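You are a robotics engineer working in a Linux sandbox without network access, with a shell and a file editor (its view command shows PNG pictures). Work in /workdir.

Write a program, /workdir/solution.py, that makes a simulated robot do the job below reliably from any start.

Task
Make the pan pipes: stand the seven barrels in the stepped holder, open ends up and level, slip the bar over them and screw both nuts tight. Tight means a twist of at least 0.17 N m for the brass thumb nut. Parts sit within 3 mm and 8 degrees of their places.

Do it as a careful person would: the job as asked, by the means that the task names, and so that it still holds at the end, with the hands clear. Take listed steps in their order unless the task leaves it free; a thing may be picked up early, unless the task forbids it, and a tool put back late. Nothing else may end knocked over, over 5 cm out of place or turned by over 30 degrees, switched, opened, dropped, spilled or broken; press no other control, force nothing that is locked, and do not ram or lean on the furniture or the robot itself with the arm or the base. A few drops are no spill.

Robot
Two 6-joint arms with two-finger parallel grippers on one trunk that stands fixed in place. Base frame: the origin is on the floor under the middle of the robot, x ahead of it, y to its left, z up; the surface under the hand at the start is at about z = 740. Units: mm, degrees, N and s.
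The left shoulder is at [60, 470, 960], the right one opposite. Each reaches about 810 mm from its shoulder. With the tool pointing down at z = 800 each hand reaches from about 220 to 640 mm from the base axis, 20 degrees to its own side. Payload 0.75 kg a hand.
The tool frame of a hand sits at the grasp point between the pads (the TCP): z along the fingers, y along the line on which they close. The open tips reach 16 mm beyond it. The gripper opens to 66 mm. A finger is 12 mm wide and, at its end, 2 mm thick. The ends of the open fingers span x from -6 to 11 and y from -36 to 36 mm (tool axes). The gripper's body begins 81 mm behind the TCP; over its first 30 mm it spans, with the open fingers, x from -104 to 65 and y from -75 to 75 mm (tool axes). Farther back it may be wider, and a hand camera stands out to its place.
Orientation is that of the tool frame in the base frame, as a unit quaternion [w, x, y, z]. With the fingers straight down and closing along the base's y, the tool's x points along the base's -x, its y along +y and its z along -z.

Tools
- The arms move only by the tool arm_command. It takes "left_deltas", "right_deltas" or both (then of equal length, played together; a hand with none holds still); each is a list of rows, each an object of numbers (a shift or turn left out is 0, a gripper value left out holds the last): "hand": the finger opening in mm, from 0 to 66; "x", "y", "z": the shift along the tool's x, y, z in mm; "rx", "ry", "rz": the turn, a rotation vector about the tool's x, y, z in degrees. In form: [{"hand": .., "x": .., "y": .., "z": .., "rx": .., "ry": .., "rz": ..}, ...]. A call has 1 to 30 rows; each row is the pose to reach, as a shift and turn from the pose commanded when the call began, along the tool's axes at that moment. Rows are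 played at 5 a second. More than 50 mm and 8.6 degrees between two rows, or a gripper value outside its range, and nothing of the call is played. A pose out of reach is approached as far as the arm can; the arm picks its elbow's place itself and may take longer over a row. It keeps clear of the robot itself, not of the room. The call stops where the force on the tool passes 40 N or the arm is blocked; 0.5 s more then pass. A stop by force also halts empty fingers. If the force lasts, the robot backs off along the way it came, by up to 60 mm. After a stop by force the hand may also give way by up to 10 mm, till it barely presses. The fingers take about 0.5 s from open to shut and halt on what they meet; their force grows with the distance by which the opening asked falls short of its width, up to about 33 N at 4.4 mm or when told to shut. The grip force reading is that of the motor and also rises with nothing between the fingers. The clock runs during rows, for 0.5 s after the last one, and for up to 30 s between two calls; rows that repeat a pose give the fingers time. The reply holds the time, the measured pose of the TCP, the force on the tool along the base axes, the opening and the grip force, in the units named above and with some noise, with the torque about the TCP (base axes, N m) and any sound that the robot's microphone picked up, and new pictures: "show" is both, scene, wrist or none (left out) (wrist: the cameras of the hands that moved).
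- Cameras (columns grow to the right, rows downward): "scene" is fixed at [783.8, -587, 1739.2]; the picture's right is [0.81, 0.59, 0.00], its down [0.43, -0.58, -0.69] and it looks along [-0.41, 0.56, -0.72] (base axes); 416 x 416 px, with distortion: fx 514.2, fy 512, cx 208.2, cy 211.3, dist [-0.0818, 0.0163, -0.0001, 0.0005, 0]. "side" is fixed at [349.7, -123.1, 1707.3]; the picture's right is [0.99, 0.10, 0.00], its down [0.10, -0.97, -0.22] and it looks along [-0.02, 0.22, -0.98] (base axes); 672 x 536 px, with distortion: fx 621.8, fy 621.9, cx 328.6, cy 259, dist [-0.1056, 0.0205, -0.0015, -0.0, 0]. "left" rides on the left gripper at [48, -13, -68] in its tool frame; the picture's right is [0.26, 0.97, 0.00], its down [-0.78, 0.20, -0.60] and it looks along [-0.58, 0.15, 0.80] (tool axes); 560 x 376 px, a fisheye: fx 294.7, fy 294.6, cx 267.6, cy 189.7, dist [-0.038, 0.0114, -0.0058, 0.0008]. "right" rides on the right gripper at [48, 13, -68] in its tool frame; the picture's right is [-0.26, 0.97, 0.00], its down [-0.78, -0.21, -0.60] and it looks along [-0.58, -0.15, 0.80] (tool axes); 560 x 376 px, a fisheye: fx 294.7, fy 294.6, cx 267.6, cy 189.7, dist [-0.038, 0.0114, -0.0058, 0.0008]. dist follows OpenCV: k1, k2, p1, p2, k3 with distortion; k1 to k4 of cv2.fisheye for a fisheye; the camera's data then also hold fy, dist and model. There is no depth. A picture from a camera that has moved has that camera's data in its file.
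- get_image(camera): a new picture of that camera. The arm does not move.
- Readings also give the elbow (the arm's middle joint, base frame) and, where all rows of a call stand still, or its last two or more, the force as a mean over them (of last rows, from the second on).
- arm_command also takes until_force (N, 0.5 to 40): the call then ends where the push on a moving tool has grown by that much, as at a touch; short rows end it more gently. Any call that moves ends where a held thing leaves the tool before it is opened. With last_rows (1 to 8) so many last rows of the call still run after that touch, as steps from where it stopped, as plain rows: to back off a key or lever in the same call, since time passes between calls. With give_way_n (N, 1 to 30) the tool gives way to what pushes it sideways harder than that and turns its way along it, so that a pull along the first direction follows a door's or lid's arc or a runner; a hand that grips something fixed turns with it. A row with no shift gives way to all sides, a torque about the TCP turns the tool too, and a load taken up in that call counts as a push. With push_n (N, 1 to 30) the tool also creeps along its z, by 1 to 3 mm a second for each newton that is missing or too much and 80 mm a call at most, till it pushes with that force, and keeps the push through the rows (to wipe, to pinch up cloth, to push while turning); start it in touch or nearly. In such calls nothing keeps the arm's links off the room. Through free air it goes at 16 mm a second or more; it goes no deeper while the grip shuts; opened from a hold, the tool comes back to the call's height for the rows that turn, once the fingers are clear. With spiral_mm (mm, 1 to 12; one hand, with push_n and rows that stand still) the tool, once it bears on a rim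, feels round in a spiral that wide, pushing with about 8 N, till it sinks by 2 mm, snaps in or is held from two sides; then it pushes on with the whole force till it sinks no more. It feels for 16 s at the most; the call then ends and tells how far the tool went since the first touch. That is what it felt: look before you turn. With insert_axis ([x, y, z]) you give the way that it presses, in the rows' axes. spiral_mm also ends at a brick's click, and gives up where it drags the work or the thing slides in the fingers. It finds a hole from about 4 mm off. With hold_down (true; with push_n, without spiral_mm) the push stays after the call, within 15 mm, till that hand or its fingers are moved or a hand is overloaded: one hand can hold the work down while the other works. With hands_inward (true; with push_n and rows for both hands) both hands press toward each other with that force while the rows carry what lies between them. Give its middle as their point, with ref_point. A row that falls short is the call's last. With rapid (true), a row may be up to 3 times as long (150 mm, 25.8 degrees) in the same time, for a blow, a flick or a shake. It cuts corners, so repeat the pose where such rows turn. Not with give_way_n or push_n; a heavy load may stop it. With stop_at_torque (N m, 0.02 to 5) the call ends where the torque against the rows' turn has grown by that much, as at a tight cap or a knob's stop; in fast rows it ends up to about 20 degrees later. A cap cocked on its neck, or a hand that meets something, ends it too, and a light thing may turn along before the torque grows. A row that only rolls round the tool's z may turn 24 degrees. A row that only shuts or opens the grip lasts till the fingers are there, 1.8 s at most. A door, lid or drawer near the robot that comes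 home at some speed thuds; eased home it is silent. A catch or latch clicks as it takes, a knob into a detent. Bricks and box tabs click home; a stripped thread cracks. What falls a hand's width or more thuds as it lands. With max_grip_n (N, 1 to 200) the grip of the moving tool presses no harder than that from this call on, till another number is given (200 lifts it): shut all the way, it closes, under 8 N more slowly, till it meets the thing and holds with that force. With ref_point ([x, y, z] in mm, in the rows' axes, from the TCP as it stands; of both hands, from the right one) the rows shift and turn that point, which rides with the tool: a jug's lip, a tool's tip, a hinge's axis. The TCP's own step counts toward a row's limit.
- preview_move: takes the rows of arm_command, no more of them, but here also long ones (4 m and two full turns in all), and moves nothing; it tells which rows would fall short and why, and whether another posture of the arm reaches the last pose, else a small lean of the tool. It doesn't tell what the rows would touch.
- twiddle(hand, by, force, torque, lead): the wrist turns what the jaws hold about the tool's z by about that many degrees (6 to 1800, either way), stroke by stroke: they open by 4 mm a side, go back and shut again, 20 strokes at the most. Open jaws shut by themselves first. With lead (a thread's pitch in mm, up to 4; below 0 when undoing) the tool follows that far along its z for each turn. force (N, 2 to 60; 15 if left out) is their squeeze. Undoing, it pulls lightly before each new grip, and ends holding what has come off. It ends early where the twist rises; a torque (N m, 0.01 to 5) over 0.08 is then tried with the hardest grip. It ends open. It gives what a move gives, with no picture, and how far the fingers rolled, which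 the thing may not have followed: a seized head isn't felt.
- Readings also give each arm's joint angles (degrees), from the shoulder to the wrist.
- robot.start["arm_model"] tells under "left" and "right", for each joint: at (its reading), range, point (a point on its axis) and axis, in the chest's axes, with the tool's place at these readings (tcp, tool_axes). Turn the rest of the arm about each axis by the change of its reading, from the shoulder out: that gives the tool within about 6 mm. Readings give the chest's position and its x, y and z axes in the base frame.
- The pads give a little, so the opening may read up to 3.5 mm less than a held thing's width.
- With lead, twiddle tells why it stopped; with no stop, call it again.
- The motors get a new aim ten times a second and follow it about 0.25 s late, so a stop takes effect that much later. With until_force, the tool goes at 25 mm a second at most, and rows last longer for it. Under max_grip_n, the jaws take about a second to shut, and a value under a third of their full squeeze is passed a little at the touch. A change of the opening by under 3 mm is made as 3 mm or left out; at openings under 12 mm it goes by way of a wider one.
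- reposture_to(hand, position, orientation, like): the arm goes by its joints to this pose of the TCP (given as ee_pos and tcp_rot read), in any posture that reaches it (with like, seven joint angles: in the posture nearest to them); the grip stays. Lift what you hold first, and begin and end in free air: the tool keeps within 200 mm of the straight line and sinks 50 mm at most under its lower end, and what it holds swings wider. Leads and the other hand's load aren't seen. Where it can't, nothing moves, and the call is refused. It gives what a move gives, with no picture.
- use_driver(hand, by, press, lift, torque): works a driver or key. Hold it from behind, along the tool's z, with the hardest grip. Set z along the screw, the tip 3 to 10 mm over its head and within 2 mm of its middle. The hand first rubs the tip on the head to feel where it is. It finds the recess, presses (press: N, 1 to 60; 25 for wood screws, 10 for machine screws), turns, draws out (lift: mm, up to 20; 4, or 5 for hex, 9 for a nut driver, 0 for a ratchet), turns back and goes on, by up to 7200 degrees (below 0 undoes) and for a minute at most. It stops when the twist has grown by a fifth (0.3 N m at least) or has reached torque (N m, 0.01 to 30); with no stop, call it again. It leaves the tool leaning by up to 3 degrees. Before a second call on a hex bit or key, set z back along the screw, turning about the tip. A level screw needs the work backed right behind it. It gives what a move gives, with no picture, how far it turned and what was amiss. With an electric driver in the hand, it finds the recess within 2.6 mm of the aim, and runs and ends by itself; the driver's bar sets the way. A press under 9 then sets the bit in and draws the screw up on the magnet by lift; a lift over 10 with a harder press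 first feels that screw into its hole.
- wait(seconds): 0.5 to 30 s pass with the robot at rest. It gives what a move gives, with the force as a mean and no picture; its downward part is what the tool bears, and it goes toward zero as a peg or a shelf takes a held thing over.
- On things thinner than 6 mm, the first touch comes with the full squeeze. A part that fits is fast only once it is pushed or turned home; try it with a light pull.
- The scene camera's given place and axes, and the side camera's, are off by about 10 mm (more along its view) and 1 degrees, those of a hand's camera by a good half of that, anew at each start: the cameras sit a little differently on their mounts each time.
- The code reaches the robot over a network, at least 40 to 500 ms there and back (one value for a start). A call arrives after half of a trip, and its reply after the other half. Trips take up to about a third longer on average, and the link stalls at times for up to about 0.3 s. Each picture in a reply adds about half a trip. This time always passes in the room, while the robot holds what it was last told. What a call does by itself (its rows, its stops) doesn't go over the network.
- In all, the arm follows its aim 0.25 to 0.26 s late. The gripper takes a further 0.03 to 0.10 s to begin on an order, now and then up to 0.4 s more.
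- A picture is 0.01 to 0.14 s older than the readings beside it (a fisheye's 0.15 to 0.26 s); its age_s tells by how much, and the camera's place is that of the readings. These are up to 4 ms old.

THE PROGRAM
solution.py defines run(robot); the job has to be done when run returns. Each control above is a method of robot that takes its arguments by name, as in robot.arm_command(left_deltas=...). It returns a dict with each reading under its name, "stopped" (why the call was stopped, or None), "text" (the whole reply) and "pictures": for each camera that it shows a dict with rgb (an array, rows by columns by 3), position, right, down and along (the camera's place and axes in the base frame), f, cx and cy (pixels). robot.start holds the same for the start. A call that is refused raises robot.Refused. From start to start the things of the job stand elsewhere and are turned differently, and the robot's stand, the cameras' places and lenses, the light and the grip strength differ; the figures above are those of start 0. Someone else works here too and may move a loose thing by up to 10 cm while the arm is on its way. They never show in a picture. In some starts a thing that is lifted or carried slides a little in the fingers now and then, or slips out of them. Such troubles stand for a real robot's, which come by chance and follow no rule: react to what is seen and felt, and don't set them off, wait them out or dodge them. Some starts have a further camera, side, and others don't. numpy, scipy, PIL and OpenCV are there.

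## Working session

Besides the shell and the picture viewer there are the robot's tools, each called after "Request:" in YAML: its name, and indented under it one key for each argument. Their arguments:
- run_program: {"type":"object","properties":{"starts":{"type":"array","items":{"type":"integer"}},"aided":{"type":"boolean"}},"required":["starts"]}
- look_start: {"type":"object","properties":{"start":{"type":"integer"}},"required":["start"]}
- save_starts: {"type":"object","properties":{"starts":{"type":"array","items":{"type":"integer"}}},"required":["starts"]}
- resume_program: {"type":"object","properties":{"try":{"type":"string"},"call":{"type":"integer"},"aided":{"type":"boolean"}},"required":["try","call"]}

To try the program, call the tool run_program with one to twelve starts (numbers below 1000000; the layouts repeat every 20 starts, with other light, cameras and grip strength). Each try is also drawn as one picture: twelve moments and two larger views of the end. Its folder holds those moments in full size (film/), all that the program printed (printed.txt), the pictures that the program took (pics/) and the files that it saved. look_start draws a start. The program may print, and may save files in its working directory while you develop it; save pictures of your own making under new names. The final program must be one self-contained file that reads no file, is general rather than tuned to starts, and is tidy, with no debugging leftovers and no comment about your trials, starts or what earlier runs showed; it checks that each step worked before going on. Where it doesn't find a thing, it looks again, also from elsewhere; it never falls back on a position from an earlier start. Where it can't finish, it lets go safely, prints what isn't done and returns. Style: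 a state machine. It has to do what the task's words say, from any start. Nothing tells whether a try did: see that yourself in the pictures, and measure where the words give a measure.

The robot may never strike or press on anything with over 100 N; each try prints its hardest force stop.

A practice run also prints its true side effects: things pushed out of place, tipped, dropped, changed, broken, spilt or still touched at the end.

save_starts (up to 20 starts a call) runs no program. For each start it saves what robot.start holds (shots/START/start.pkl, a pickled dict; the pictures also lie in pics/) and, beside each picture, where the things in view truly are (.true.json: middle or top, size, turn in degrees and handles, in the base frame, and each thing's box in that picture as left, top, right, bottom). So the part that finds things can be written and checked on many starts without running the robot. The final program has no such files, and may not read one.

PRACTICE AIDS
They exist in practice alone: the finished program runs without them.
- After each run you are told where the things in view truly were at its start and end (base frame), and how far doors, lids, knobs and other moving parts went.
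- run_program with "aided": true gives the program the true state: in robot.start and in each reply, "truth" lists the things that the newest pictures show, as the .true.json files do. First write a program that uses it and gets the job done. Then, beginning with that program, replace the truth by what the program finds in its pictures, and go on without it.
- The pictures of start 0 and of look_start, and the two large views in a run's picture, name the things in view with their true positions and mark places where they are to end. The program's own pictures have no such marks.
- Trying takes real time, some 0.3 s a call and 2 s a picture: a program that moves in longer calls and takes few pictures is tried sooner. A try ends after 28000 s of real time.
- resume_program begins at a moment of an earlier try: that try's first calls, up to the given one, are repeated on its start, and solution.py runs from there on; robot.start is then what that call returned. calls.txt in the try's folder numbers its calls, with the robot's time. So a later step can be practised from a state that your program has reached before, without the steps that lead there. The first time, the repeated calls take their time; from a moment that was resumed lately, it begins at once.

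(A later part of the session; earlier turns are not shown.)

```bash
cd /workdir; cp old/final_038.py solution.py; for d in runs/039_start*; do echo "## $d"; grep -E "DROPPED|RECOVERED|GAVE|END|CAPPED|Not done|pan pipes|Traceback|WAY|^[a-z ]+: |resting" $d/printed.txt | cut -c1-190 | uniq -c | head -50; done
```

```text
## runs/039_start1
      1 DROPPED orange t 167.9 call 57 0.35 [  34.2 -132.   147.6] z[-4.1 10.5 56.2] [(array([ -22., -110.,   17.]), 90, -175.0)]
      1 orange: it slipped out
      1       resting 3.3s spot [  30.6 -123.    36. ] 
      1       resting 3.3s spot [ -22.7 -108.9   15.8] [ -18.2 -159.2   16.9] z[-5.2 57.1  0. ] match 0.77 holes 0.010 stray 0.09
      1       resting 2.9s spot [ -22.2 -109.    15.7] [ -18.2 -158.8   16.9] z[-5.2 57.1  0. ] match 0.76 holes 0.021 stray 0.05
      1    WAY from [ -17.3 -159.    16.2] z[-4.4 57.1 -0.6] ('right', 'th5 az45', 'lean 0', array([ 8.6, -1.6, 15.4]), array([ 21.2, -21.2,   0. ]))
      1       resting 3.1s spot [ -12.5 -121.9   16.3] [ -13.6 -165.7   16.9] z[-4.6 57.1  0. ] match 0.69 holes 0.016 stray 0.06
      1       resting 3.5s spot [ -16.7 -116.7   15.5] [ -13.2 -166.6   16.9] z[-4.6 57.1  0. ] match 0.77 holes 0.022 stray 0.02
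      1    WAY from [ -12.4 -166.    15.8] z[-3.8 57.2 -1.1] ('right', 'th5 az-0', 'lean 0', array([ 8.6, -1.6, 15.4]), array([-26., -15.,   0.]))
      1       resting 3.8s spot [ -44.  -125.6   16.7] [ -74.4 -160.9   16.9] z[34.9 45.4  0. ] match 0.75 holes 0.021 stray 0.20
      1       resting 2.8s spot [ -45.5 -122.4   16. ] [ -74.3 -160.8   16.9] z[34.8 45.5  0. ] match 0.75 holes -0.000 stray 0.19
      1    WAY from [ -73.6 -160.8   16.4] z[35.5 44.9 -1.1] None
      1 orange: no hand gets at it
      1       resting 2.8s spot [ -44.6 -122.1   18.2] [ -74.4 -161.    16.9] z[34.9 45.4  0. ] match 0.80 holes 0.001 stray 0.17
      1       resting 2.6s spot [ -44.8 -122.5   16.6] [ -74.2 -160.4   16.9] z[34.9 45.4  0. ] match 0.75 holes 0.003 stray 0.18
      1    WAY from [ -75.1 -160.7   16.7] z[34.7 45.6 -0.6] None
      1 orange: no hand gets at it
      1       resting 3.1s spot [ -46.8 -122.7   17.7] [ -74.7 -161.1   16.9] z[34.8 45.5  0. ] match 0.76 holes 0.000 stray 0.18
      1       resting 2.8s spot [ -46.7 -121.8   15.9] [ -73.5 -160.2   16.9] z[34.8 45.5  0. ] match 0.69 holes 0.000 stray 0.17
      1 Not done: orange, yellow, green, blue, purple, pink, bar, left nut, right nut
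      1 END t 630.8 calls 155 real 791
## runs/039_start10
      1 DROPPED red t 97.8 call 29 0.07 [ 60.4 153.4 144.3] z[-0.  -0.4 57.3] [(array([386., 179.,   6.]), 90, -3.0)]
      1 red: it slipped out
      1       resting 2.6s spot [ 60.4 153.1  54. ] 
      1       resting 3.4s spot [389.  179.4   3.2] [382.  124.    5.9] z[ 3.1 57.2  0. ] match 0.82 holes 0.009 stray 0.07
      1       resting 3.9s spot [383.1 176.4   6.9] [386.2 231.1   5.9] z[ -5.3 -57.    3.1] match 0.77 holes -0.008 stray 0.10
      1    WAY from [387.  230.3   4.2] z[ -4.3 -57.1   1.2] ('left', 'th45 az-0', 'lean 0', array([ 8.6, -1.6, 15.4]), array([-115.9,  -31.1,    0. ]))
      1       resting 3.3s spot [267.3 144.4   4.9] 
      1       resting 3.7s spot [399.5 184.    6.3] [396.  124.1   5.9] z[ 3.6 57.2  0. ] match 0.84 holes 0.008 stray 0.05
      1       resting 3.4s spot [401.7 179.3   3.6] [396.7 123.4   5.9] z[ 3.1 57.2  0. ] match 0.83 holes 0.007 stray 0.05
      1    WAY from [396.9 123.3   5.1] z[ 3.5 57.2 -0.6] None
      1 red: no hand gets at it
      1       resting 3.6s spot [402.3 179.7   3.9] [397.8 124.2   5.9] z[ 3.1 57.2  0. ] match 0.83 holes 0.007 stray 0.08
      1       resting 3.7s spot [403.5 179.9   2.8] [397.5 123.5   5.9] z[ 3.1 57.2  0. ] match 0.83 holes 0.008 stray 0.06
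      1    WAY from [397.6 123.4   5.4] z[ 3.4 57.2 -0.3] None
      1 red: no hand gets at it
      1       resting 4.0s spot [403.1 179.6   3.6] [398.1 124.1   5.9] z[ 3.1 57.2  0. ] match 0.83 holes 0.009 stray 0.08
      1       resting 5.1s spot [403.5 179.9   3.6] [398.  124.    5.9] z[ 3.1 57.2  0. ] match 0.82 holes 0.008 stray 0.09
      1    WAY from [397.9 123.9   5.5] z[ 3.3 57.2 -0.3] None
      1 red: no hand gets at it
      1       resting 4.8s spot [403.8 180.    3.7] [398.8 124.5   5.9] z[ 3.1 57.2  0. ] match 0.81 holes 0.009 stray 0.11
      1       resting 4.3s spot [404.5 180.6   3.4] [399.5 124.1   5.9] z[ 2.6 57.2  0. ] match 0.81 holes 0.009 stray 0.10
      1 Not done: red, orange, yellow, green, blue, purple, pink, bar, left nut, right nut
      1 END t 458.4 calls 112 real 557
## runs/039_start14
      1 DROPPED red t 103.4 call 29 0.13 [ 61.3 143.5 146.1] z[-0.8 -0.5 57.3] [(array([127., 102.,  14.]), 98, 40.0)]
      1 red: it slipped out
      1       resting 2.6s spot [ 71.7 151.7  66.2] 
      1       resting 3.3s spot [124.9 104.6  12.2] [165.9  64.7   5.6] z[-41.1  38.9   8.9] match 0.87 holes -0.001 stray 0.06
      1       resting 4.4s spot [126.2 102.9  11.7] [166.2  64.9   5.8] z[-41.1  39.1   8.3] match 0.85 holes 0.011 stray 0.07
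      1 RECOVERED red t 264.3
      1 DROPPED green t 447.7 call 163 0.86 [ 47.8  31.8 143.3] z[ 5.3 -2.1 57. ] [(array([132.,  23.,  13.]), 100, -73.0)]
      1 green: it slipped out
      1       resting 2.3s spot [51.6 30.3 83. ] 
      1       resting 2.8s spot [137.   22.3  12.5] [92.8 12.2 20.2] z[ 54.4  14.7 -10.1] match 0.51 holes -0.002 stray 0.06
      1       resting 3.0s spot [139.7  25.3  10.1] [93.  13.6 22.4] z[ 54.5  13.5 -11.6] match 0.44 holes 0.000 stray 0.08
      1    WAY from [93.1 12.6 21.6] z[ 54.1  14.2 -12.6] ('left', 'th-35 az75', 'lean 0', array([-1.4, -1.6, 15.4]), array([-7.8, 29. ,  0. ]))
      1       resting 1.9s spot [134.1  38.2  29.1] 
      1       resting 3.1s spot [143.4  24.    8.8] [93.7 11.7 19.9] z[54.4 14.9 -9.8] match 0.44 holes 0.000 stray 0.06
      1       resting 3.4s spot [144.2  26.3  13.2] [171.9  33.1   5.8] z[-54.6 -15.1   8.9] match 0.48 holes 0.000 stray 0.07
      1    WAY from [171.6  32.9   5. ] z[-54.7 -14.9   8.4] ('left', 'th45 az-125', 'lean 30', array([ 8.6, -1.6, 15.4]), array([46.4, 12.4,  0. ]))
      1       resting 3.1s spot [153.8  29.7   8.5] [96.  13.1 18.4] z[54.7 14.8 -8.8] match 0.44 holes 0.000 stray 0.14
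      1       resting 3.1s spot [140.5  25.2  12.9] [171.7  32.9   5.8] z[-54.5 -14.8   9.9] match 0.49 holes 0.000 stray 0.06
      1    WAY from [171.6  32.9   4.6] z[-54.6 -14.8   9.3] ('left', 'th45 az-125', 'lean 30', array([ 8.6, -1.6, 15.4]), array([46.4, 12.4,  0. ]))
      1       resting 2.1s spot [161.2  -5.7 -51.1] 
      1       resting 3.0s spot [140.   25.1  12. ] [172.7  33.5   5.7] z[-54.6 -15.2   8.7] match 0.46 holes -0.009 stray 0.09
      1       resting 3.4s spot [141.4  25.5  12. ] [172.8  33.    5.8] z[-54.7 -14.6   8.7] match 0.49 holes 0.000 stray 0.08
      1    WAY from [171.6  33.    5. ] z[-54.8 -14.8   8. ] ('left', 'th45 az-125', 'lean 30', array([ 8.6, -1.6, 15.4]), array([46.4, 12.4,  0. ]))
      1       resting 2.0s spot [161.1  -4.3 -49. ] 
      1       resting 2.9s spot [140.4  37.   -0.2] [97.1 12.7 18.1] z[54.6 15.  -8.6] match 0.38 holes 0.000 stray 0.19
      1       resting 2.6s spot [141.8  25.5  12.6] [172.   32.9   5.8] z[-54.4 -15.2   9.5] match 0.48 holes 0.000 stray 0.06
      1 Not done: green, blue, purple, pink, bar, left nut, right nut
      1 END t 1076.8 calls 302 real 1199
## runs/039_start18
      1 DROPPED green t 319.6 call 115 0.73 [ 64.7  62.4 145.2] z[ 0.  -0.6 57.3] [(array([134.,  68.,  13.]), 100, -69.0)]
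      1 green: it slipped out
      1       resting 1.6s spot [64.7 62.  36. ] 
      1       resting 2.9s spot [147.6  73.2  10.4] [175.2  88.1   5.6] z[-50.9 -24.9   8.7] match 0.35 holes -0.016 stray 0.23
      1       resting 2.1s spot [136.4  71.1  11.1] [170.9  85.5   5.6] z[-50.8 -24.9   9. ] match 0.50 holes 0.013 stray 0.07
      1 RECOVERED green t 509.7
      1 DROPPED blue t 554.3 call 179 0.58 [  8.1  38.3 151.9] z[ 0.5 -0.1 57.3] [(array([10., 37., 48.]), 0, -116.0)]
      1 blue: it slipped out
      1       resting 1.5s spot [ 8.6 38.1 53.8] [ 9.6 36.6 11. ] z[ 0.   0.  57.3] match 0.68 holes 0.030 stray 0.05
      1 blue: it is not where it should be
      1       resting 2.1s spot [11.7 39.  51.5] [ 9.7 36.5 11. ] z[ 0.   0.  57.3] match 0.59 holes 0.015 stray 0.14
      1 blue: it is not where it should be
      1       resting 1.9s spot [11.5 38.8 51.4] [ 9.5 36.8 11. ] z[ 0.   0.  57.3] match 0.58 holes 0.022 stray 0.14
      1 blue: it is not where it should be
      1       resting 2.8s spot [10.8 38.8 50.5] [ 9.3 36.8 11. ] z[ 0.   0.  57.3] match 0.59 holes 0.023 stray 0.15
      1 blue: it is not where it should be
      1       resting 2.4s spot [11.7 38.5 52.7] [ 9.7 37.  11. ] z[ 0.   0.  57.3] match 0.57 holes 0.021 stray 0.16
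      1 blue: it is not where it should be
      1 Not done: blue, purple, pink, bar, left nut, right nut
      1 END t 829.6 calls 241 real 935
## runs/039_start2
      1 DROPPED red t 100.1 call 28 0.75 [ 54.9  85.2 143.5] z[-0.2 -3.1 57.2] [(array([ 54.,  84., 157.]), 0, -22.0)]
      1 red: it slipped out
      1       resting 4.7s spot [ 54.8  82.3 127. ] [ 54.3  83.8 102. ] z[ 0.   0.  57.3] match 0.81 holes 0.060 stray 0.02
      1       resting 2.9s spot [ 35.2  37.6 125. ] 
      1       resting 3.2s spot [-36.5  15.3  33.5] 
      1       resting 3.3s spot [-44.3  14.4  33.5] 
      1       resting 3.1s spot [-47.   13.7  32.5] 
      1 red: it is nowhere to be seen
      1       resting 3.2s spot [ 54.8  82.3 127. ] 
      1       resting 2.9s spot [-43.3  14.5  27.7] 
      1       resting 3.6s spot [-37.8  17.2  35.9] 
      1       resting 3.5s spot [-53.3  12.1  32.5] 
      1 red: it is nowhere to be seen
      1       resting 2.7s spot [ 54.8  82.3 127. ] 
      1       resting 3.2s spot [-42.7  13.4  31.9] 
      1       resting 3.4s spot [-34.4  12.5  42.1] 
      1 red: it is nowhere to be seen
      1       resting 2.7s spot [ 54.8  82.3 127. ] 
      1       resting 2.7s spot [-43.6  15.1  28.2] 
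      1       resting 3.2s spot [-35.6  13.   41.1] 
      1       resting 3.1s spot [-35.7  18.   37. ] 
      1 red: it is nowhere to be seen
      1       resting 2.9s spot [ 54.8  82.3 127. ] 
      1       resting 2.4s spot [-43.1  13.7  29.9] 
      1       resting 2.9s spot [-49.8  13.3  35.8] 
      1       resting 3.9s spot [-26.6  19.5  43.4] 
      1 red: it is nowhere to be seen
      1 Not done: red, orange, yellow, green, blue, purple, pink, bar, left nut, right nut
      1 END t 1255.0 calls 267 real 1311
## runs/039_start3
      1 DROPPED red t 109.8 call 29 0.74 [ 51.6  81.6 145. ] z[ 0.3 -0.6 57.3] [(array([ 53.,  81., 157.]), 0, 159.0)]
      1 red: it slipped out
      1       resting 4.4s spot [ 51.9  81.  127. ] [ 52.4  81.  102. ] z[ 0.   0.  57.3] match 0.85 holes 0.049 stray 0.02
      1       resting 2.5s spot [ 87.2  91.5 136.3] 
      1       resting 3.5s spot [264.  109.1  -5.5] [256.   57.7   5.9] z[ 4.1 57.2  0. ] match 0.82 holes 0.011 stray 0.09
      1       resting 2.8s spot [262.1 112.1   3.6] [256.7  57.3   5.9] z[ 4.1 57.2  0. ] match 0.84 holes 0.017 stray 0.05
      1    WAY from [257.3  57.2   5.1] z[ 4.4 57.1 -1.2] ('left', 'th25 az-30', 'lean 0', array([ 8.6, -1.6, 15.4]), array([-29. ,   7.8,   0. ]))
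      1       resting 2.9s spot [225.6 119.8   5. ] [219.2  63.8   5.9] z[ 3.6 57.2  0. ] match 0.75 holes 0.000 stray 0.21
      1       resting 3.0s spot [225.  121.4   2.7] [219.1  64.1   5.9] z[ 4.1 57.2  0. ] match 0.72 holes 0.018 stray 0.17
      2 red: it did not go in
      1 RECOVERED red t 496.2
      1 DROPPED orange t 547.6 call 185 0.85 [ 53.7  -9.6 142.7] z[-2.5  5.7 57. ] [(array([320., -14.,   6.]), 90, 172.0)]
      1 orange: it slipped out
      1       resting 2.2s spot [51.6 -4.7 98. ] 
      1       resting 2.4s spot [319.3  -6.9   8.7] [311.4 -61.3   5.9] z[ 9.2 56.6  0. ] match 0.70 holes 0.007 stray 0.27
      1       resting 3.6s spot [320.3 -11.2   4.8] [312.4 -60.7   5.9] z[ 8.1 56.7  0. ] match 0.56 holes 0.006 stray 0.48
      1    WAY from [313.2 -61.    6. ] z[ 8.3 56.7 -0.6] None
      1 orange: no hand gets at it
      1       resting 2.8s spot [321.4 -10.8   3.3] [312.1 -61.4   5.9] z[ 7.4 56.8  0. ] match 0.58 holes 0.008 stray 0.39
      1       resting 2.5s spot [319.6 -11.    5. ] [311.3 -61.6   5.9] z[ 8.  56.7  0. ] match 0.55 holes 0.006 stray 0.47
      1    WAY from [312.  -61.7   5.7] z[ 8.3 56.7 -0.5] None
      1 orange: no hand gets at it
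      1       resting 2.7s spot [317.5 -12.    4.9] [303.3 -62.3  12. ] z[ 9.7 56.4 -3.6] match 0.63 holes 0.004 stray 0.24
      1       resting 2.4s spot [314.8 -13.4   5. ] [306.  -63.    5.9] z[ 7.4 56.8  0. ] match 0.75 holes 0.006 stray 0.07
      1    WAY from [306.8 -63.2   5.6] z[ 8.2 56.7 -0.3] None
      1 orange: no hand gets at it
      1       resting 2.7s spot [316.5 -13.2   3.2] [306.1 -62.8   5.9] z[ 7.4 56.8  0. ] match 0.73 holes 0.004 stray 0.07
      1       resting 3.4s spot [315.  -12.8   4.5] [306.  -63.5   5.9] z[ 6.9 56.9  0. ] match 0.74 holes 0.008 stray 0.08
      1    WAY from [306.7 -63.4   5.5] z[ 7.8 56.8 -0. ] None
      1 orange: no hand gets at it
      1       resting 2.7s spot [316.8 -13.3   2.7] [305.5 -62.8   5.9] z[ 8.  56.7  0. ] match 0.73 holes 0.005 stray 0.07
      1       resting 3.0s spot [315.1 -13.2   4.3] [305.7 -63.3   5.9] z[ 7.4 56.8  0. ] match 0.75 holes 0.007 stray 0.07
      1 Not done: orange, yellow, green, blue, purple, pink, bar, left nut, right nut
      1 END t 966.1 calls 265 real 1189
## runs/039_start8
      1 DROPPED red t 96.5 call 28 0.39 [ 57.5 120.  145.1] z[ 0.2 -0.5 57.3] [(array([ 57., 120.,  66.]), 0, -38.0)]
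      1 red: it slipped out
      1       resting 3.5s spot [ 56.8 124.4  89.1] [ 56.3 119.9  11. ] z[ 0.   0.  57.3] match 0.79 holes 0.061 stray 0.04
      1       resting 2.5s spot [ 54.  121.1  81.9] [ 56.5 120.1  11. ] z[ 0.   0.  57.3] match 0.82 holes 0.043 stray 0.04
      1 RECOVERED red t 205.9
      1 DROPPED yellow t 307.4 call 115 0.90 [ 42.8  -3.4 145.3] z[ 2.7  2.2 57.2] [(array([215., -20.,   6.]), 90, 31.0)]
      1 yellow: it slipped out
      1       resting 2.7s spot [44.8 -1.7 98. ] 
      1       resting 2.2s spot [-77.2 179.2  21.8] [-76.3 177.3  37.2] z[  6.6  -0.2 -56.9] match 0.84 holes 0.000 stray 0.63
      1       resting 2.1s spot [-71.  176.6  13.5] [-77.8 181.2  33.5] z[  3.7  -1.4 -57.2] match 0.91 holes 0.000 stray 0.63
      1    WAY from [-77.8 181.2  33.5] z[  3.7  -1.4 -57.2] None
      1 yellow: no hand gets at it
      1       resting 1.9s spot [-77.3 187.7  11.8] [-77.8 181.2  33.5] z[  3.7  -1.4 -57.2] match 0.86 holes 0.000 stray 0.74
      1       resting 2.0s spot [-71.5 176.8  12.7] [-77.8 181.2  33.5] z[  3.7  -1.4 -57.2] match 0.87 holes 0.000 stray 0.78
      1    WAY from [-77.8 181.2  33.5] z[  3.7  -1.4 -57.2] None
      1 yellow: no hand gets at it
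      1       resting 1.8s spot [-77.5 188.   11.1] [-77.8 181.2  33.5] z[  3.7  -1.4 -57.2] match 0.88 holes 0.000 stray 0.70
      1       resting 1.9s spot [-71.6 176.9  12.5] [-77.8 181.2  33.5] z[  3.7  -1.4 -57.2] match 0.90 holes 0.000 stray 0.77
      1    WAY from [-77.8 181.2  33.5] z[  3.7  -1.4 -57.2] None
      1 yellow: no hand gets at it
      1       resting 1.8s spot [-77.4 188.   11.3] [-77.8 181.2  33.5] z[  3.7  -1.4 -57.2] match 0.88 holes 0.000 stray 0.69
      1       resting 1.8s spot [-71.7 176.9  12.5] [-77.8 181.2  33.5] z[  3.7  -1.4 -57.2] match 0.89 holes 0.000 stray 0.78
      1    WAY from [-77.8 181.2  33.5] z[  3.7  -1.4 -57.2] None
      1 yellow: no hand gets at it
      1       resting 1.5s spot [-77.3 187.9  11.1] [-77.8 181.2  33.5] z[  3.7  -1.4 -57.2] match 0.88 holes 0.000 stray 0.68
      1       resting 1.9s spot [-71.7 176.7  12.8] [-77.8 181.2  33.5] z[  3.7  -1.4 -57.2] match 0.86 holes 0.000 stray 0.81
      1 Not done: yellow, green, blue, purple, pink, bar, left nut, right nut
      1 END t 588.1 calls 166 real 778
## runs/039_start9
      1 DROPPED green t 288.0 call 114 0.53 [ 71.4 102.3 148.4] z[-0.1 -0.2 57.3] [(array([121., 117.,  15.]), 103, 45.0)]
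      1 green: it slipped out
      1       resting 2.2s spot [ 87.8 117.1  32.6] 
      1       resting 3.5s spot [130.1 114.3  14.8] [ 80.4 123.2  24. ] z[ 55.2  -8.8 -12.7] match 0.53 holes 0.000 stray 0.08
      1       resting 2.7s spot [123.3 118.2  14.6] [160.6 110.6   5.7] z[-55.3   8.5  12.3] match 0.55 holes 0.025 stray 0.06
      1 RECOVERED green t 438.1
      1 DROPPED blue t 475.8 call 172 0.29 [-23.   81.7 151.2] z[ 0.5 -0.1 57.3] [(array([-23.,  83.,  48.]), 0, -46.0)]
      1 blue: it slipped out
      1       resting 1.6s spot [-24.  82.  55.] [-23.   82.5  11. ] z[ 0.   0.  57.3] match 0.71 holes 0.057 stray 0.05
      1 RECOVERED blue t 576.6
      1 DROPPED purple t 615.7 call 227 0.88 [ 50.6  -5.9 144.6] z[-0.1 -0.9 57.3] [(array([244.,  -2.,   6.]), 90, 35.0)]
      1 purple: it slipped out
      1       resting 1.9s spot [50.6 -6.4 98. ] 
      1       resting 2.9s spot [242.4  -0.2   6.9] [263.4 -28.4   5.9] z[-33.3  46.6   0. ] match 0.86 holes 0.018 stray 0.04
      1       resting 3.0s spot [243.9  -0.8   7.3] [263.9 -28.9   5.9] z[-33.3  46.6   0. ] match 0.82 holes 0.022 stray 0.06
      1 RECOVERED purple t 777.5
      1 DROPPED bar t 901.0 call 329 0.78 [ 23.8  -7.1 151.7] z[ 0.  -0.1 57.3] [(array([-18.,  -6.,  19.]), 19, -89.0)]
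      1 bar: it slipped out
      1       resting 5.4s spot [ 14.5 -16.7  92.1] 
      1       resting 3.9s spot [-17.2   1.2   6.8] [-17.7  -5.3  12.8] z[ 6.8  0.  56.9] match 0.88 holes 0.001 stray 0.22
      1    WAY from [-17.1  -6.8  11.6] z[14.5  1.8 55.4] ('left', 'th5 az-0', 'lean 0', array([ 8.6, -1.6, 15.4]), array([-30.,   0.,   0.]))
      1       resting 5.0s spot [-41.3 -15.6   9. ] [-37.8  -5.6  19. ] z[ 0.   0.  57.3] match 0.87 holes 0.010 stray 0.14
      1       resting 4.2s spot [-37.2   1.9  16. ] [-37.7  -5.6  19. ] z[ 0.   0.  57.3] match 0.91 holes 0.006 stray 0.23
      1    WAY from [-38.1  -5.5  18.7] z[-0.2 -0.1 57.3] ('left', 'th5 az-0', 'lean 0', array([ 8.6, -1.6, 15.4]), array([-26.,  15.,   0.]))
      1       resting 4.3s spot [-62.7   3.2  82.2] [-43.7  14.2  19. ] z[ 0.   0.  57.3] match 0.66 holes -0.009 stray 0.64
      1       resting 4.8s spot [-38.9  -5.1  28. ] [-44.4  14.9  19. ] z[ 0.   0.  57.3] match 0.52 holes -0.012 stray 0.79
      1 CAPPED t 1220.7
```

```bash
cd /workdir; cmp solution.py old/final_038.py && echo clean; grep -c "DROPPED" runs/039_start*/printed.txt | tr '\n' ' '; grep -h -c "RECOVERED" runs/039_start*/printed.txt | tr '\n' ' '
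```

```text
clean
runs/039_start1/printed.txt:1 runs/039_start10/printed.txt:1 runs/039_start14/printed.txt:2 runs/039_start18/printed.txt:2 runs/039_start2/printed.txt:1 runs/039_start3/printed.txt:2 runs/039_start8/printed.txt:2 runs/039_start9/printed.txt:4 0 0 1 1 0 1 1 3 
```

Request:
run_program:
  starts: [768,789,810,831,852,874,895,916,938,959,973,997]

```text
start 768: the program ran to its end; ended at 1692 s after 592 calls; force stops 0; side effects: none; picture: runs/040_start768/film.png
truly, at the start (base frame, mm): red felt pen barrel middle [458.0, 305.0, 806.0], turned -90.0 degrees; orange felt pen barrel middle [398.0, -45.0, 800.0], turned -90.0 degrees; yellow felt pen barrel middle [458.0, -15.0, 794.0], turned -90.0 degrees; green felt pen barrel middle [458.0, 365.0, 792.0], turned -90.0 degrees; blue felt pen barrel middle [338.0, 275.0, 788.0], turned -90.0 degrees; purple felt pen barrel middle [398.0, 335.0, 784.0], turned -90.0 degrees; pink felt pen barrel middle [458.0, -75.0, 780.0], turned -90.0 degrees; slotted brown bar middle [348.0, 125.0, 763.0], turned -90.0 degrees; brass thumb nut middle [322.0, 325.0, 758.0], turned -87.0 degrees; brass thumb nut middle [363.0, -84.0, 758.0], turned -2.0 degrees; stepped pipe holder middle [443.0, 145.0, 806.0], turned -90.0 degrees; pan pipes kit board middle [398.0, 145.0, 758.0], turned -90.0 degrees
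truly, at the end (base frame, mm): red felt pen barrel middle [443.0, 196.0, 814.0], turned 59.0 degrees; orange felt pen barrel middle [443.0, 179.0, 820.0], turned 58.0 degrees; yellow felt pen barrel middle [443.0, 162.0, 826.0], turned -135.0 degrees; green felt pen barrel middle [443.0, 145.0, 828.0], turned 104.0 degrees; blue felt pen barrel middle [443.0, 128.0, 832.0], turned -136.0 degrees; purple felt pen barrel middle [443.0, 111.0, 836.0], turned 97.0 degrees; pink felt pen barrel middle [443.0, 94.0, 840.0], turned -117.0 degrees; slotted brown bar middle [443.0, 145.0, 846.0], turned -90.0 degrees; brass thumb nut middle [443.0, 233.0, 857.0], turned -113.0 degrees; brass thumb nut middle [443.0, 57.0, 857.0], turned 31.0 degrees; stepped pipe holder middle [443.0, 145.0, 806.0], turned -90.0 degrees; pan pipes kit board middle [398.0, 145.0, 758.0], turned -90.0 degrees
left nut: tight; 3 strokes met 0.18 N m, after 6.3 turns
right nut: tight; 3 strokes met 0.18 N m, after 6.4 turns
The pan pipes are made.

start 789: the program ran to its end; ended at 1910 s after 690 calls; force stops 0; side effects: none; picture: runs/040_start789/film.png
truly, at the start (base frame, mm): red felt pen barrel middle [458.0, 255.0, 806.0], turned -90.0 degrees; orange felt pen barrel middle [398.0, -95.0, 800.0], turned -90.0 degrees; yellow felt pen barrel middle [458.0, -65.0, 794.0], turned -90.0 degrees; green felt pen barrel middle [458.0, 315.0, 792.0], turned -90.0 degrees; blue felt pen barrel middle [338.0, 225.0, 788.0], turned -90.0 degrees; purple felt pen barrel middle [398.0, 285.0, 784.0], turned -90.0 degrees; pink felt pen barrel middle [458.0, -125.0, 780.0], turned -90.0 degrees; slotted brown bar middle [348.0, 75.0, 763.0], turned -90.0 degrees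; brass thumb nut middle [290.0, 248.0, 758.0], turned -175.0 degrees; brass thumb nut middle [321.0, -154.0, 758.0], turned -110.0 degrees; stepped pipe holder middle [443.0, 95.0, 806.0], turned -90.0 degrees; pan pipes kit board middle [398.0, 95.0, 758.0], turned -90.0 degrees
truly, at the end (base frame, mm): red felt pen barrel middle [444.0, 147.0, 814.0], turned 75.0 degrees; orange felt pen barrel middle [444.0, 130.0, 820.0], turned -119.0 degrees; yellow felt pen barrel middle [443.0, 112.0, 826.0], turned -135.0 degrees; green felt pen barrel middle [443.0, 95.0, 828.0], turned -120.0 degrees; blue felt pen barrel middle [443.0, 78.0, 832.0], turned -58.0 degrees; purple felt pen barrel middle [442.0, 61.0, 836.0], turned 105.0 degrees; pink felt pen barrel middle [442.0, 44.0, 840.0], turned -135.0 degrees; slotted brown bar middle [443.0, 96.0, 846.0], turned -90.0 degrees; brass thumb nut middle [444.0, 183.0, 857.0], turned 52.0 degrees; brass thumb nut middle [443.0, 7.0, 857.0], turned 114.0 degrees
left nut: tight; 3 strokes met 0.18 N m, after 6.2 turns
right nut: tight; 3 strokes met 0.18 N m, after 6.3 turns
The pan pipes are made.

start 810: the program ran to its end; ended at 1735 s after 610 calls; force stops 0; side effects: none; picture: runs/040_start810/film.png
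truly, at the start (base frame, mm): red felt pen barrel middle [408.0, 255.0, 806.0], turned -90.0 degrees; orange felt pen barrel middle [348.0, -95.0, 800.0], turned -90.0 degrees; yellow felt pen barrel middle [408.0, -65.0, 794.0], turned -90.0 degrees; green felt pen barrel middle [408.0, 315.0, 792.0], turned -90.0 degrees; blue felt pen barrel middle [288.0, 225.0, 788.0], turned -90.0 degrees; purple felt pen barrel middle [348.0, 285.0, 784.0], turned -90.0 degrees; pink felt pen barrel middle [408.0, -125.0, 780.0], turned -90.0 degrees; slotted brown bar middle [298.0, 75.0, 763.0], turned -90.0 degrees; brass thumb nut middle [270.0, 288.0, 758.0], turned 119.0 degrees; brass thumb nut middle [497.0, -123.0, 747.0], turned -67.0 degrees; stepped pipe holder middle [393.0, 95.0, 806.0], turned -90.0 degrees; pan pipes kit board middle [348.0, 95.0, 758.0], turned -90.0 degrees
truly, at the end (base frame, mm): red felt pen barrel middle [394.0, 146.0, 814.0], turned -60.0 degrees; orange felt pen barrel middle [393.0, 129.0, 820.0], turned -105.0 degrees; yellow felt pen barrel middle [393.0, 112.0, 826.0], turned -135.0 degrees; green felt pen barrel middle [393.0, 95.0, 828.0], turned 149.0 degrees; blue felt pen barrel middle [393.0, 78.0, 832.0], turned -96.0 degrees; purple felt pen barrel middle [393.0, 62.0, 836.0], turned -88.0 degrees; pink felt pen barrel middle [393.0, 45.0, 840.0], turned -147.0 degrees; slotted brown bar middle [393.0, 95.0, 846.0], turned -90.0 degrees; brass thumb nut middle [393.0, 183.0, 857.0], turned 156.0 degrees; brass thumb nut middle [393.0, 7.0, 857.0], turned -130.0 degrees; orange t-shirt middle [644.0, -394.0, 776.0], its own corners (two of the hem, then the upper outer ends) [[648.0, -473.0, 745.0], [640.0, -401.0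, 745.0], [742.0, -345.0, 745.0], [567.0, -449.0, 745.0]], the middle of its top edge [667.0, -310.0, 749.0], 20% lying open; white washing tub middle [653.0, -397.0, 780.0], turned 0.0 degrees
bar: it did not go in
bar: it did not go in
bar: it did not go in
left nut: tight; 3 strokes met 0.18 N m, after 6.2 turns
right nut: tight; 3 strokes met 0.18 N m, after 6.2 turns
The pan pipes are made.

start 831: the program ran to its end; ended at 1800 s after 686 calls; force stops 0; side effects: none; picture: runs/040_start831/film.png
truly, at the start (base frame, mm): red felt pen barrel middle [458.0, 255.0, 806.0], turned -90.0 degrees; orange felt pen barrel middle [398.0, -95.0, 800.0], turned -90.0 degrees; yellow felt pen barrel middle [458.0, -65.0, 794.0], turned -90.0 degrees; green felt pen barrel middle [458.0, 315.0, 792.0], turned -90.0 degrees; blue felt pen barrel middle [338.0, 225.0, 788.0], turned -90.0 degrees; purple felt pen barrel middle [398.0, 285.0, 784.0], turned -90.0 degrees; pink felt pen barrel middle [458.0, -125.0, 780.0], turned -90.0 degrees; slotted brown bar middle [348.0, 75.0, 763.0], turned -90.0 degrees; brass thumb nut middle [297.0, 251.0, 758.0], turned -24.0 degrees; brass thumb nut middle [453.0, -175.0, 751.0], turned 18.0 degrees; stepped pipe holder middle [443.0, 95.0, 806.0], turned -90.0 degrees; pan pipes kit board middle [398.0, 95.0, 758.0], turned -90.0 degrees
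truly, at the end (base frame, mm): red felt pen barrel middle [443.0, 146.0, 814.0], turned -45.0 degrees; orange felt pen barrel middle [443.0, 129.0, 820.0], turned -122.0 degrees; yellow felt pen barrel middle [443.0, 112.0, 826.0], turned -136.0 degrees; green felt pen barrel middle [443.0, 95.0, 828.0], turned -148.0 degrees; blue felt pen barrel middle [443.0, 78.0, 832.0], turned 180.0 degrees; purple felt pen barrel middle [443.0, 61.0, 836.0], turned -75.0 degrees; pink felt pen barrel middle [443.0, 44.0, 840.0], turned -135.0 degrees; slotted brown bar middle [442.0, 94.0, 846.0], turned -90.0 degrees; brass thumb nut middle [443.0, 183.0, 857.0], turned 101.0 degrees; brass thumb nut middle [443.0, 7.0, 857.0], turned 173.0 degrees; orange t-shirt middle [694.0, -394.0, 776.0], its own corners (two of the hem, then the upper outer ends) [[698.0, -473.0, 745.0], [690.0, -401.0, 745.0], [792.0, -345.0, 745.0], [617.0, -449.0, 745.0]], the middle of its top edge [717.0, -310.0, 749.0], 20% lying open
left nut: tight; 3 strokes met 0.18 N m, after 6.2 turns
right nut: tight; 3 strokes met 0.18 N m, after 6.4 turns
The pan pipes are made.

start 852: the program ran to its end; ended at 1866 s after 737 calls; force stops 0; side effects: none; picture: runs/040_start852/film.png
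truly, at the start (base frame, mm): red felt pen barrel middle [508.0, 205.0, 806.0], turned -90.0 degrees; orange felt pen barrel middle [448.0, -145.0, 800.0], turned -90.0 degrees; yellow felt pen barrel middle [508.0, -115.0, 794.0], turned -90.0 degrees; green felt pen barrel middle [508.0, 265.0, 792.0], turned -90.0 degrees; blue felt pen barrel middle [388.0, 175.0, 788.0], turned -90.0 degrees; purple felt pen barrel middle [448.0, 235.0, 784.0], turned -90.0 degrees; pink felt pen barrel middle [508.0, -175.0, 780.0], turned -90.0 degrees; slotted brown bar middle [398.0, 25.0, 763.0], turned -90.0 degrees; brass thumb nut middle [378.0, 245.0, 758.0], turned 90.0 degrees; brass thumb nut middle [358.0, -195.0, 758.0], turned -13.0 degrees; stepped pipe holder middle [493.0, 45.0, 806.0], turned -90.0 degrees; pan pipes kit board middle [448.0, 45.0, 758.0], turned -90.0 degrees
truly, at the end (base frame, mm): red felt pen barrel middle [493.0, 95.0, 814.0], turned -23.0 degrees; orange felt pen barrel middle [493.0, 78.0, 820.0], turned -104.0 degrees; yellow felt pen barrel middle [493.0, 61.0, 826.0], turned -105.0 degrees; green felt pen barrel middle [493.0, 44.0, 828.0], turned -46.0 degrees; blue felt pen barrel middle [493.0, 27.0, 832.0], turned -45.0 degrees; purple felt pen barrel middle [493.0, 10.0, 836.0], turned -75.0 degrees; pink felt pen barrel middle [493.0, -6.0, 840.0], turned -109.0 degrees; slotted brown bar middle [493.0, 45.0, 846.0], turned -90.0 degrees; brass thumb nut middle [493.0, 133.0, 857.0], turned -6.0 degrees; brass thumb nut middle [493.0, -43.0, 857.0], turned 141.0 degrees
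left nut: tight; 3 strokes met 0.18 N m, after 6.5 turns
right nut: tight; 3 strokes met 0.18 N m, after 6.8 turns
The pan pipes are made.

start 874: the program ran to its end; ended at 1672 s after 555 calls; force stops 0; side effects: none; picture: runs/040_start874/film.png
truly, at the start (base frame, mm): red felt pen barrel middle [458.0, 205.0, 806.0], turned -90.0 degrees; orange felt pen barrel middle [398.0, -145.0, 800.0], turned -90.0 degrees; yellow felt pen barrel middle [458.0, -115.0, 794.0], turned -90.0 degrees; green felt pen barrel middle [458.0, 265.0, 792.0], turned -90.0 degrees; blue felt pen barrel middle [338.0, 175.0, 788.0], turned -90.0 degrees; purple felt pen barrel middle [398.0, 235.0, 784.0], turned -90.0 degrees; pink felt pen barrel middle [458.0, -175.0, 780.0], turned -90.0 degrees; slotted brown bar middle [348.0, 25.0, 763.0], turned -90.0 degrees; brass thumb nut middle [328.0, 245.0, 758.0], turned 90.0 degrees; brass thumb nut middle [363.0, -211.0, 758.0], turned 53.0 degrees; stepped pipe holder middle [443.0, 45.0, 806.0], turned -90.0 degrees; pan pipes kit board middle [398.0, 45.0, 758.0], turned -90.0 degrees
truly, at the end (base frame, mm): red felt pen barrel middle [444.0, 95.0, 814.0], turned -37.0 degrees; orange felt pen barrel middle [444.0, 78.0, 820.0], turned -135.0 degrees; yellow felt pen barrel middle [443.0, 61.0, 826.0], turned -135.0 degrees; green felt pen barrel middle [443.0, 44.0, 828.0], turned -61.0 degrees; blue felt pen barrel middle [443.0, 28.0, 832.0], turned -31.0 degrees; purple felt pen barrel middle [443.0, 10.0, 836.0], turned -41.0 degrees; pink felt pen barrel middle [443.0, -6.0, 840.0], turned -118.0 degrees; slotted brown bar middle [443.0, 45.0, 846.0], turned -91.0 degrees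; brass thumb nut middle [443.0, 133.0, 857.0], turned -176.0 degrees; brass thumb nut middle [443.0, -43.0, 857.0], turned 166.0 degrees; orange t-shirt middle [694.0, -444.0, 776.0], its own corners (two of the hem, then the upper outer ends) [[698.0, -523.0, 745.0], [690.0, -451.0, 745.0], [792.0, -395.0, 745.0], [617.0, -499.0, 745.0]], the middle of its top edge [717.0, -360.0, 749.0], 20% lying open
left nut: tight; 3 strokes met 0.18 N m, after 6.2 turns
right nut: tight; 3 strokes met 0.18 N m, after 6.3 turns
The pan pipes are made.

start 895: the program ran to its end; ended at 1868 s after 673 calls; force stops 0; side effects: none; picture: runs/040_start895/film.png
truly, at the start (base frame, mm): red felt pen barrel middle [508.0, 205.0, 806.0], turned -90.0 degrees; orange felt pen barrel middle [448.0, -145.0, 800.0], turned -90.0 degrees; yellow felt pen barrel middle [508.0, -115.0, 794.0], turned -90.0 degrees; green felt pen barrel middle [508.0, 265.0, 792.0], turned -90.0 degrees; blue felt pen barrel middle [388.0, 175.0, 788.0], turned -90.0 degrees; purple felt pen barrel middle [448.0, 235.0, 784.0], turned -90.0 degrees; pink felt pen barrel middle [508.0, -175.0, 780.0], turned -90.0 degrees; slotted brown bar middle [398.0, 25.0, 763.0], turned -90.0 degrees; brass thumb nut middle [349.0, 187.0, 758.0], turned 13.0 degrees; brass thumb nut middle [435.0, -183.0, 758.0], turned 137.0 degrees; stepped pipe holder middle [493.0, 45.0, 806.0], turned -90.0 degrees; pan pipes kit board middle [448.0, 45.0, 758.0], turned -90.0 degrees
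truly, at the end (base frame, mm): red felt pen barrel middle [493.0, 96.0, 814.0], turned -3.0 degrees; orange felt pen barrel middle [493.0, 78.0, 820.0], turned -135.0 degrees; yellow felt pen barrel middle [493.0, 62.0, 826.0], turned 0.0 degrees; green felt pen barrel middle [493.0, 45.0, 828.0], turned -63.0 degrees; blue felt pen barrel middle [493.0, 28.0, 832.0], turned -45.0 degrees; purple felt pen barrel middle [493.0, 11.0, 836.0], turned -65.0 degrees; pink felt pen barrel middle [493.0, -6.0, 840.0], turned -123.0 degrees; slotted brown bar middle [493.0, 45.0, 846.0], turned -90.0 degrees; brass thumb nut middle [493.0, 133.0, 857.0], turned -165.0 degrees; brass thumb nut middle [493.0, -43.0, 857.0], turned 48.0 degrees
yellow: it is not in its seat
left nut: tight; 3 strokes met 0.18 N m, after 6.3 turns
right nut: tight; 3 strokes met 0.18 N m, after 6.3 turns
The pan pipes are made.

start 916: the program ran to its end; ended at 92 s after 20 calls; force stops 0; side effects: none; picture: runs/040_start916/film.png
truly, at the start (base frame, mm): red felt pen barrel middle [408.0, 255.0, 806.0], turned -90.0 degrees; orange felt pen barrel middle [348.0, -95.0, 800.0], turned -90.0 degrees; yellow felt pen barrel middle [408.0, -65.0, 794.0], turned -90.0 degrees; green felt pen barrel middle [408.0, 315.0, 792.0], turned -90.0 degrees; blue felt pen barrel middle [288.0, 225.0, 788.0], turned -90.0 degrees; purple felt pen barrel middle [348.0, 285.0, 784.0], turned -90.0 degrees; pink felt pen barrel middle [408.0, -125.0, 780.0], turned -90.0 degrees; slotted brown bar middle [298.0, 75.0, 763.0], turned -90.0 degrees; brass thumb nut middle [286.0, 282.0, 758.0], turned 50.0 degrees; brass thumb nut middle [277.0, -188.0, 747.0], turned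 63.0 degrees; stepped pipe holder middle [393.0, 95.0, 806.0], turned -90.0 degrees; pan pipes kit board middle [348.0, 95.0, 758.0], turned -90.0 degrees
truly, at the end (base frame, mm): red felt pen barrel middle [408.0, 255.0, 806.0], turned -90.0 degrees; orange felt pen barrel middle [348.0, -95.0, 800.0], turned -90.0 degrees; yellow felt pen barrel middle [408.0, -65.0, 794.0], turned -90.0 degrees; green felt pen barrel middle [408.0, 315.0, 792.0], turned -90.0 degrees; blue felt pen barrel middle [288.0, 225.0, 788.0], turned -90.0 degrees; purple felt pen barrel middle [348.0, 285.0, 784.0], turned -90.0 degrees; pink felt pen barrel middle [408.0, -125.0, 780.0], turned -90.0 degrees; slotted brown bar middle [298.0, 75.0, 763.0], turned -90.0 degrees; brass thumb nut middle [286.0, 282.0, 758.0], turned 50.0 degrees; brass thumb nut middle [277.0, -188.0, 747.0], turned 63.0 degrees; orange t-shirt middle [644.0, -394.0, 776.0], its own corners (two of the hem, then the upper outer ends) [[648.0, -473.0, 745.0], [640.0, -401.0, 745.0], [742.0, -344.0, 745.0], [567.0, -449.0, 745.0]], the middle of its top edge [667.0, -310.0, 749.0], 20% lying open; white washing tub middle [653.0, -397.0, 780.0], turned 0.0 degrees
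kit: the board is not where it should be
kit: the board is not where it should be
kit: the board is not where it should be
kit: the board is not where it should be
kit: the board is not where it should be
kit: the board is not where it should be
Not done: red, orange, yellow, green, blue, purple, pink, bar, left nut, right nut

start 938: the program ran to its end; ended at 1942 s after 613 calls; force stops 0; side effects: none; picture: runs/040_start938/film.png
truly, at the start (base frame, mm): red felt pen barrel middle [408.0, 255.0, 806.0], turned -90.0 degrees; orange felt pen barrel middle [348.0, -95.0, 800.0], turned -90.0 degrees; yellow felt pen barrel middle [408.0, -65.0, 794.0], turned -90.0 degrees; green felt pen barrel middle [408.0, 315.0, 792.0], turned -90.0 degrees; blue felt pen barrel middle [288.0, 225.0, 788.0], turned -90.0 degrees; purple felt pen barrel middle [348.0, 285.0, 784.0], turned -90.0 degrees; pink felt pen barrel middle [408.0, -125.0, 780.0], turned -90.0 degrees; slotted brown bar middle [298.0, 75.0, 763.0], turned -90.0 degrees; brass thumb nut middle [278.0, 295.0, 758.0], turned 90.0 degrees; brass thumb nut middle [386.0, -222.0, 747.0], turned 83.0 degrees; stepped pipe holder middle [393.0, 95.0, 806.0], turned -90.0 degrees; pan pipes kit board middle [348.0, 95.0, 758.0], turned -90.0 degrees
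truly, at the end (base frame, mm): red felt pen barrel middle [393.0, 146.0, 814.0], turned 60.0 degrees; orange felt pen barrel middle [393.0, 129.0, 820.0], turned -105.0 degrees; yellow felt pen barrel middle [393.0, 112.0, 826.0], turned -136.0 degrees; green felt pen barrel middle [393.0, 95.0, 828.0], turned -105.0 degrees; blue felt pen barrel middle [393.0, 78.0, 832.0], turned 163.0 degrees; purple felt pen barrel middle [393.0, 61.0, 836.0], turned 75.0 degrees; pink felt pen barrel middle [393.0, 44.0, 840.0], turned -105.0 degrees; slotted brown bar middle [393.0, 95.0, 846.0], turned -90.0 degrees; brass thumb nut middle [393.0, 184.0, 857.0], turned 155.0 degrees; brass thumb nut middle [393.0, 8.0, 857.0], turned 125.0 degrees; orange t-shirt middle [644.0, -394.0, 776.0], its own corners (two of the hem, then the upper outer ends) [[648.0, -473.0, 745.0], [640.0, -401.0, 745.0], [742.0, -344.0, 745.0], [567.0, -449.0, 745.0]], the middle of its top edge [667.0, -310.0, 749.0], 20% lying open; white washing tub middle [653.0, -397.0, 780.0], turned 0.0 degrees
left nut: tight; 3 strokes met 0.18 N m, after 6.2 turns
right nut: stopped in row 6 (right hand): the held thing left the tool; the commanded pose is now the measured one
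right nut: it slipped out
right nut: tight; 3 strokes met 0.18 N m, after 6.3 turns
The pan pipes are made.

start 959: the program ran to its end; ended at 2030 s after 633 calls; force stops 0; side effects: none; picture: runs/040_start959/film.png
truly, at the start (base frame, mm): red felt pen barrel middle [458.0, 305.0, 806.0], turned -90.0 degrees; orange felt pen barrel middle [398.0, -45.0, 800.0], turned -90.0 degrees; yellow felt pen barrel middle [458.0, -15.0, 794.0], turned -90.0 degrees; green felt pen barrel middle [458.0, 365.0, 792.0], turned -90.0 degrees; blue felt pen barrel middle [338.0, 275.0, 788.0], turned -90.0 degrees; purple felt pen barrel middle [398.0, 335.0, 784.0], turned -90.0 degrees; pink felt pen barrel middle [458.0, -75.0, 780.0], turned -90.0 degrees; slotted brown bar middle [348.0, 125.0, 763.0], turned -90.0 degrees; brass thumb nut middle [328.0, 345.0, 758.0], turned 90.0 degrees; brass thumb nut middle [437.0, -137.0, 747.0], turned -165.0 degrees; stepped pipe holder middle [443.0, 145.0, 806.0], turned -90.0 degrees; pan pipes kit board middle [398.0, 145.0, 758.0], turned -90.0 degrees
truly, at the end (base frame, mm): red felt pen barrel middle [443.0, 196.0, 814.0], turned 179.0 degrees; orange felt pen barrel middle [443.0, 179.0, 820.0], turned 59.0 degrees; yellow felt pen barrel middle [443.0, 162.0, 826.0], turned 45.0 degrees; green felt pen barrel middle [443.0, 145.0, 828.0], turned -62.0 degrees; blue felt pen barrel middle [443.0, 128.0, 832.0], turned -30.0 degrees; purple felt pen barrel middle [443.0, 111.0, 836.0], turned -100.0 degrees; pink felt pen barrel middle [443.0, 94.0, 840.0], turned -135.0 degrees; slotted brown bar middle [443.0, 145.0, 846.0], turned -90.0 degrees; brass thumb nut middle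 [443.0, 233.0, 857.0], turned 155.0 degrees; brass thumb nut middle [443.0, 57.0, 857.0], turned 92.0 degrees; stepped pipe holder middle [443.0, 145.0, 806.0], turned -90.0 degrees
left nut: tight; 3 strokes met 0.18 N m, after 6.2 turns
right nut: it is not where it should be
right nut: it is not where it should be
right nut: it is not where it should be
right nut: it is not where it should be
right nut: it is not where it should be
right nut: tight; 3 strokes met 0.18 N m, after 6.2 turns
The pan pipes are made.

start 973: the program ran to its end; ended at 1705 s after 621 calls; force stops 0; side effects: none; picture: runs/040_start973/film.png
truly, at the start (base frame, mm): red felt pen barrel middle [458.0, 205.0, 806.0], turned -90.0 degrees; orange felt pen barrel middle [398.0, -145.0, 800.0], turned -90.0 degrees; yellow felt pen barrel middle [458.0, -115.0, 794.0], turned -90.0 degrees; green felt pen barrel middle [458.0, 265.0, 792.0], turned -90.0 degrees; blue felt pen barrel middle [338.0, 175.0, 788.0], turned -90.0 degrees; purple felt pen barrel middle [398.0, 235.0, 784.0], turned -90.0 degrees; pink felt pen barrel middle [458.0, -175.0, 780.0], turned -90.0 degrees; slotted brown bar middle [348.0, 25.0, 763.0], turned -90.0 degrees; brass thumb nut middle [499.0, 187.0, 758.0], turned 94.0 degrees; brass thumb nut middle [424.0, -210.0, 758.0], turned -88.0 degrees; stepped pipe holder middle [443.0, 45.0, 806.0], turned -90.0 degrees; pan pipes kit board middle [398.0, 45.0, 758.0], turned -90.0 degrees
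truly, at the end (base frame, mm): red felt pen barrel middle [444.0, 95.0, 814.0], turned -135.0 degrees; orange felt pen barrel middle [443.0, 78.0, 820.0], turned -165.0 degrees; yellow felt pen barrel middle [443.0, 61.0, 826.0], turned -2.0 degrees; green felt pen barrel middle [443.0, 45.0, 828.0], turned -76.0 degrees; blue felt pen barrel middle [443.0, 27.0, 832.0], turned -30.0 degrees; purple felt pen barrel middle [442.0, 11.0, 836.0], turned -75.0 degrees; pink felt pen barrel middle [443.0, -7.0, 840.0], turned -135.0 degrees; slotted brown bar middle [443.0, 45.0, 846.0], turned -90.0 degrees; brass thumb nut middle [443.0, 133.0, 857.0], turned -158.0 degrees; brass thumb nut middle [443.0, -43.0, 857.0], turned 97.0 degrees; orange t-shirt middle [694.0, -444.0, 776.0], its own corners (two of the hem, then the upper outer ends) [[698.0, -523.0, 745.0], [690.0, -451.0, 745.0], [792.0, -395.0, 745.0], [617.0, -499.0, 745.0]], the middle of its top edge [717.0, -360.0, 749.0], 20% lying open; white washing tub middle [703.0, -447.0, 780.0], turned 0.0 degrees
left nut: tight; 3 strokes met 0.18 N m, after 6.3 turns
right nut: tight; 3 strokes met 0.18 N m, after 6.3 turns
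The pan pipes are made.

start 997: the program ran to its end; ended at 1934 s after 628 calls; force stops 0; side effects: none; picture: runs/040_start997/film.png
truly, at the start (base frame, mm): red felt pen barrel middle [408.0, 205.0, 806.0], turned -90.0 degrees; orange felt pen barrel middle [348.0, -145.0, 800.0], turned -90.0 degrees; yellow felt pen barrel middle [408.0, -115.0, 794.0], turned -90.0 degrees; green felt pen barrel middle [408.0, 265.0, 792.0], turned -90.0 degrees; blue felt pen barrel middle [288.0, 175.0, 788.0], turned -90.0 degrees; purple felt pen barrel middle [348.0, 235.0, 784.0], turned -90.0 degrees; pink felt pen barrel middle [408.0, -175.0, 780.0], turned -90.0 degrees; slotted brown bar middle [298.0, 25.0, 763.0], turned -90.0 degrees; brass thumb nut middle [494.0, 188.0, 747.0], turned -76.0 degrees; brass thumb nut middle [372.0, -185.0, 758.0], turned -100.0 degrees; stepped pipe holder middle [393.0, 45.0, 806.0], turned -90.0 degrees; pan pipes kit board middle [348.0, 45.0, 758.0], turned -90.0 degrees
truly, at the end (base frame, mm): red felt pen barrel middle [393.0, 96.0, 814.0], turned -60.0 degrees; orange felt pen barrel middle [393.0, 79.0, 820.0], turned -151.0 degrees; yellow felt pen barrel middle [393.0, 62.0, 826.0], turned -165.0 degrees; green felt pen barrel middle [393.0, 45.0, 828.0], turned -60.0 degrees; blue felt pen barrel middle [393.0, 28.0, 832.0], turned 14.0 degrees; purple felt pen barrel middle [392.0, 11.0, 836.0], turned -100.0 degrees; pink felt pen barrel middle [393.0, -5.0, 840.0], turned -106.0 degrees; slotted brown bar middle [393.0, 44.0, 846.0], turned -90.0 degrees; brass thumb nut middle [393.0, 133.0, 857.0], turned 51.0 degrees; brass thumb nut middle [393.0, -43.0, 857.0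], turned -169.0 degrees; orange t-shirt middle [644.0, -444.0, 776.0], its own corners (two of the hem, then the upper outer ends) [[648.0, -523.0, 745.0], [640.0, -451.0, 745.0], [742.0, -395.0, 745.0], [567.0, -499.0, 745.0]], the middle of its top edge [667.0, -360.0, 749.0], 20% lying open; white washing tub middle [653.0, -447.0, 780.0], turned 0.0 degrees
left nut: it is not where it should be
left nut: it is not where it should be
left nut: tight; 3 strokes met 0.18 N m, after 6.3 turns
right nut: tight; 3 strokes met 0.18 N m, after 6.4 turns
The pan pipes are made.
```

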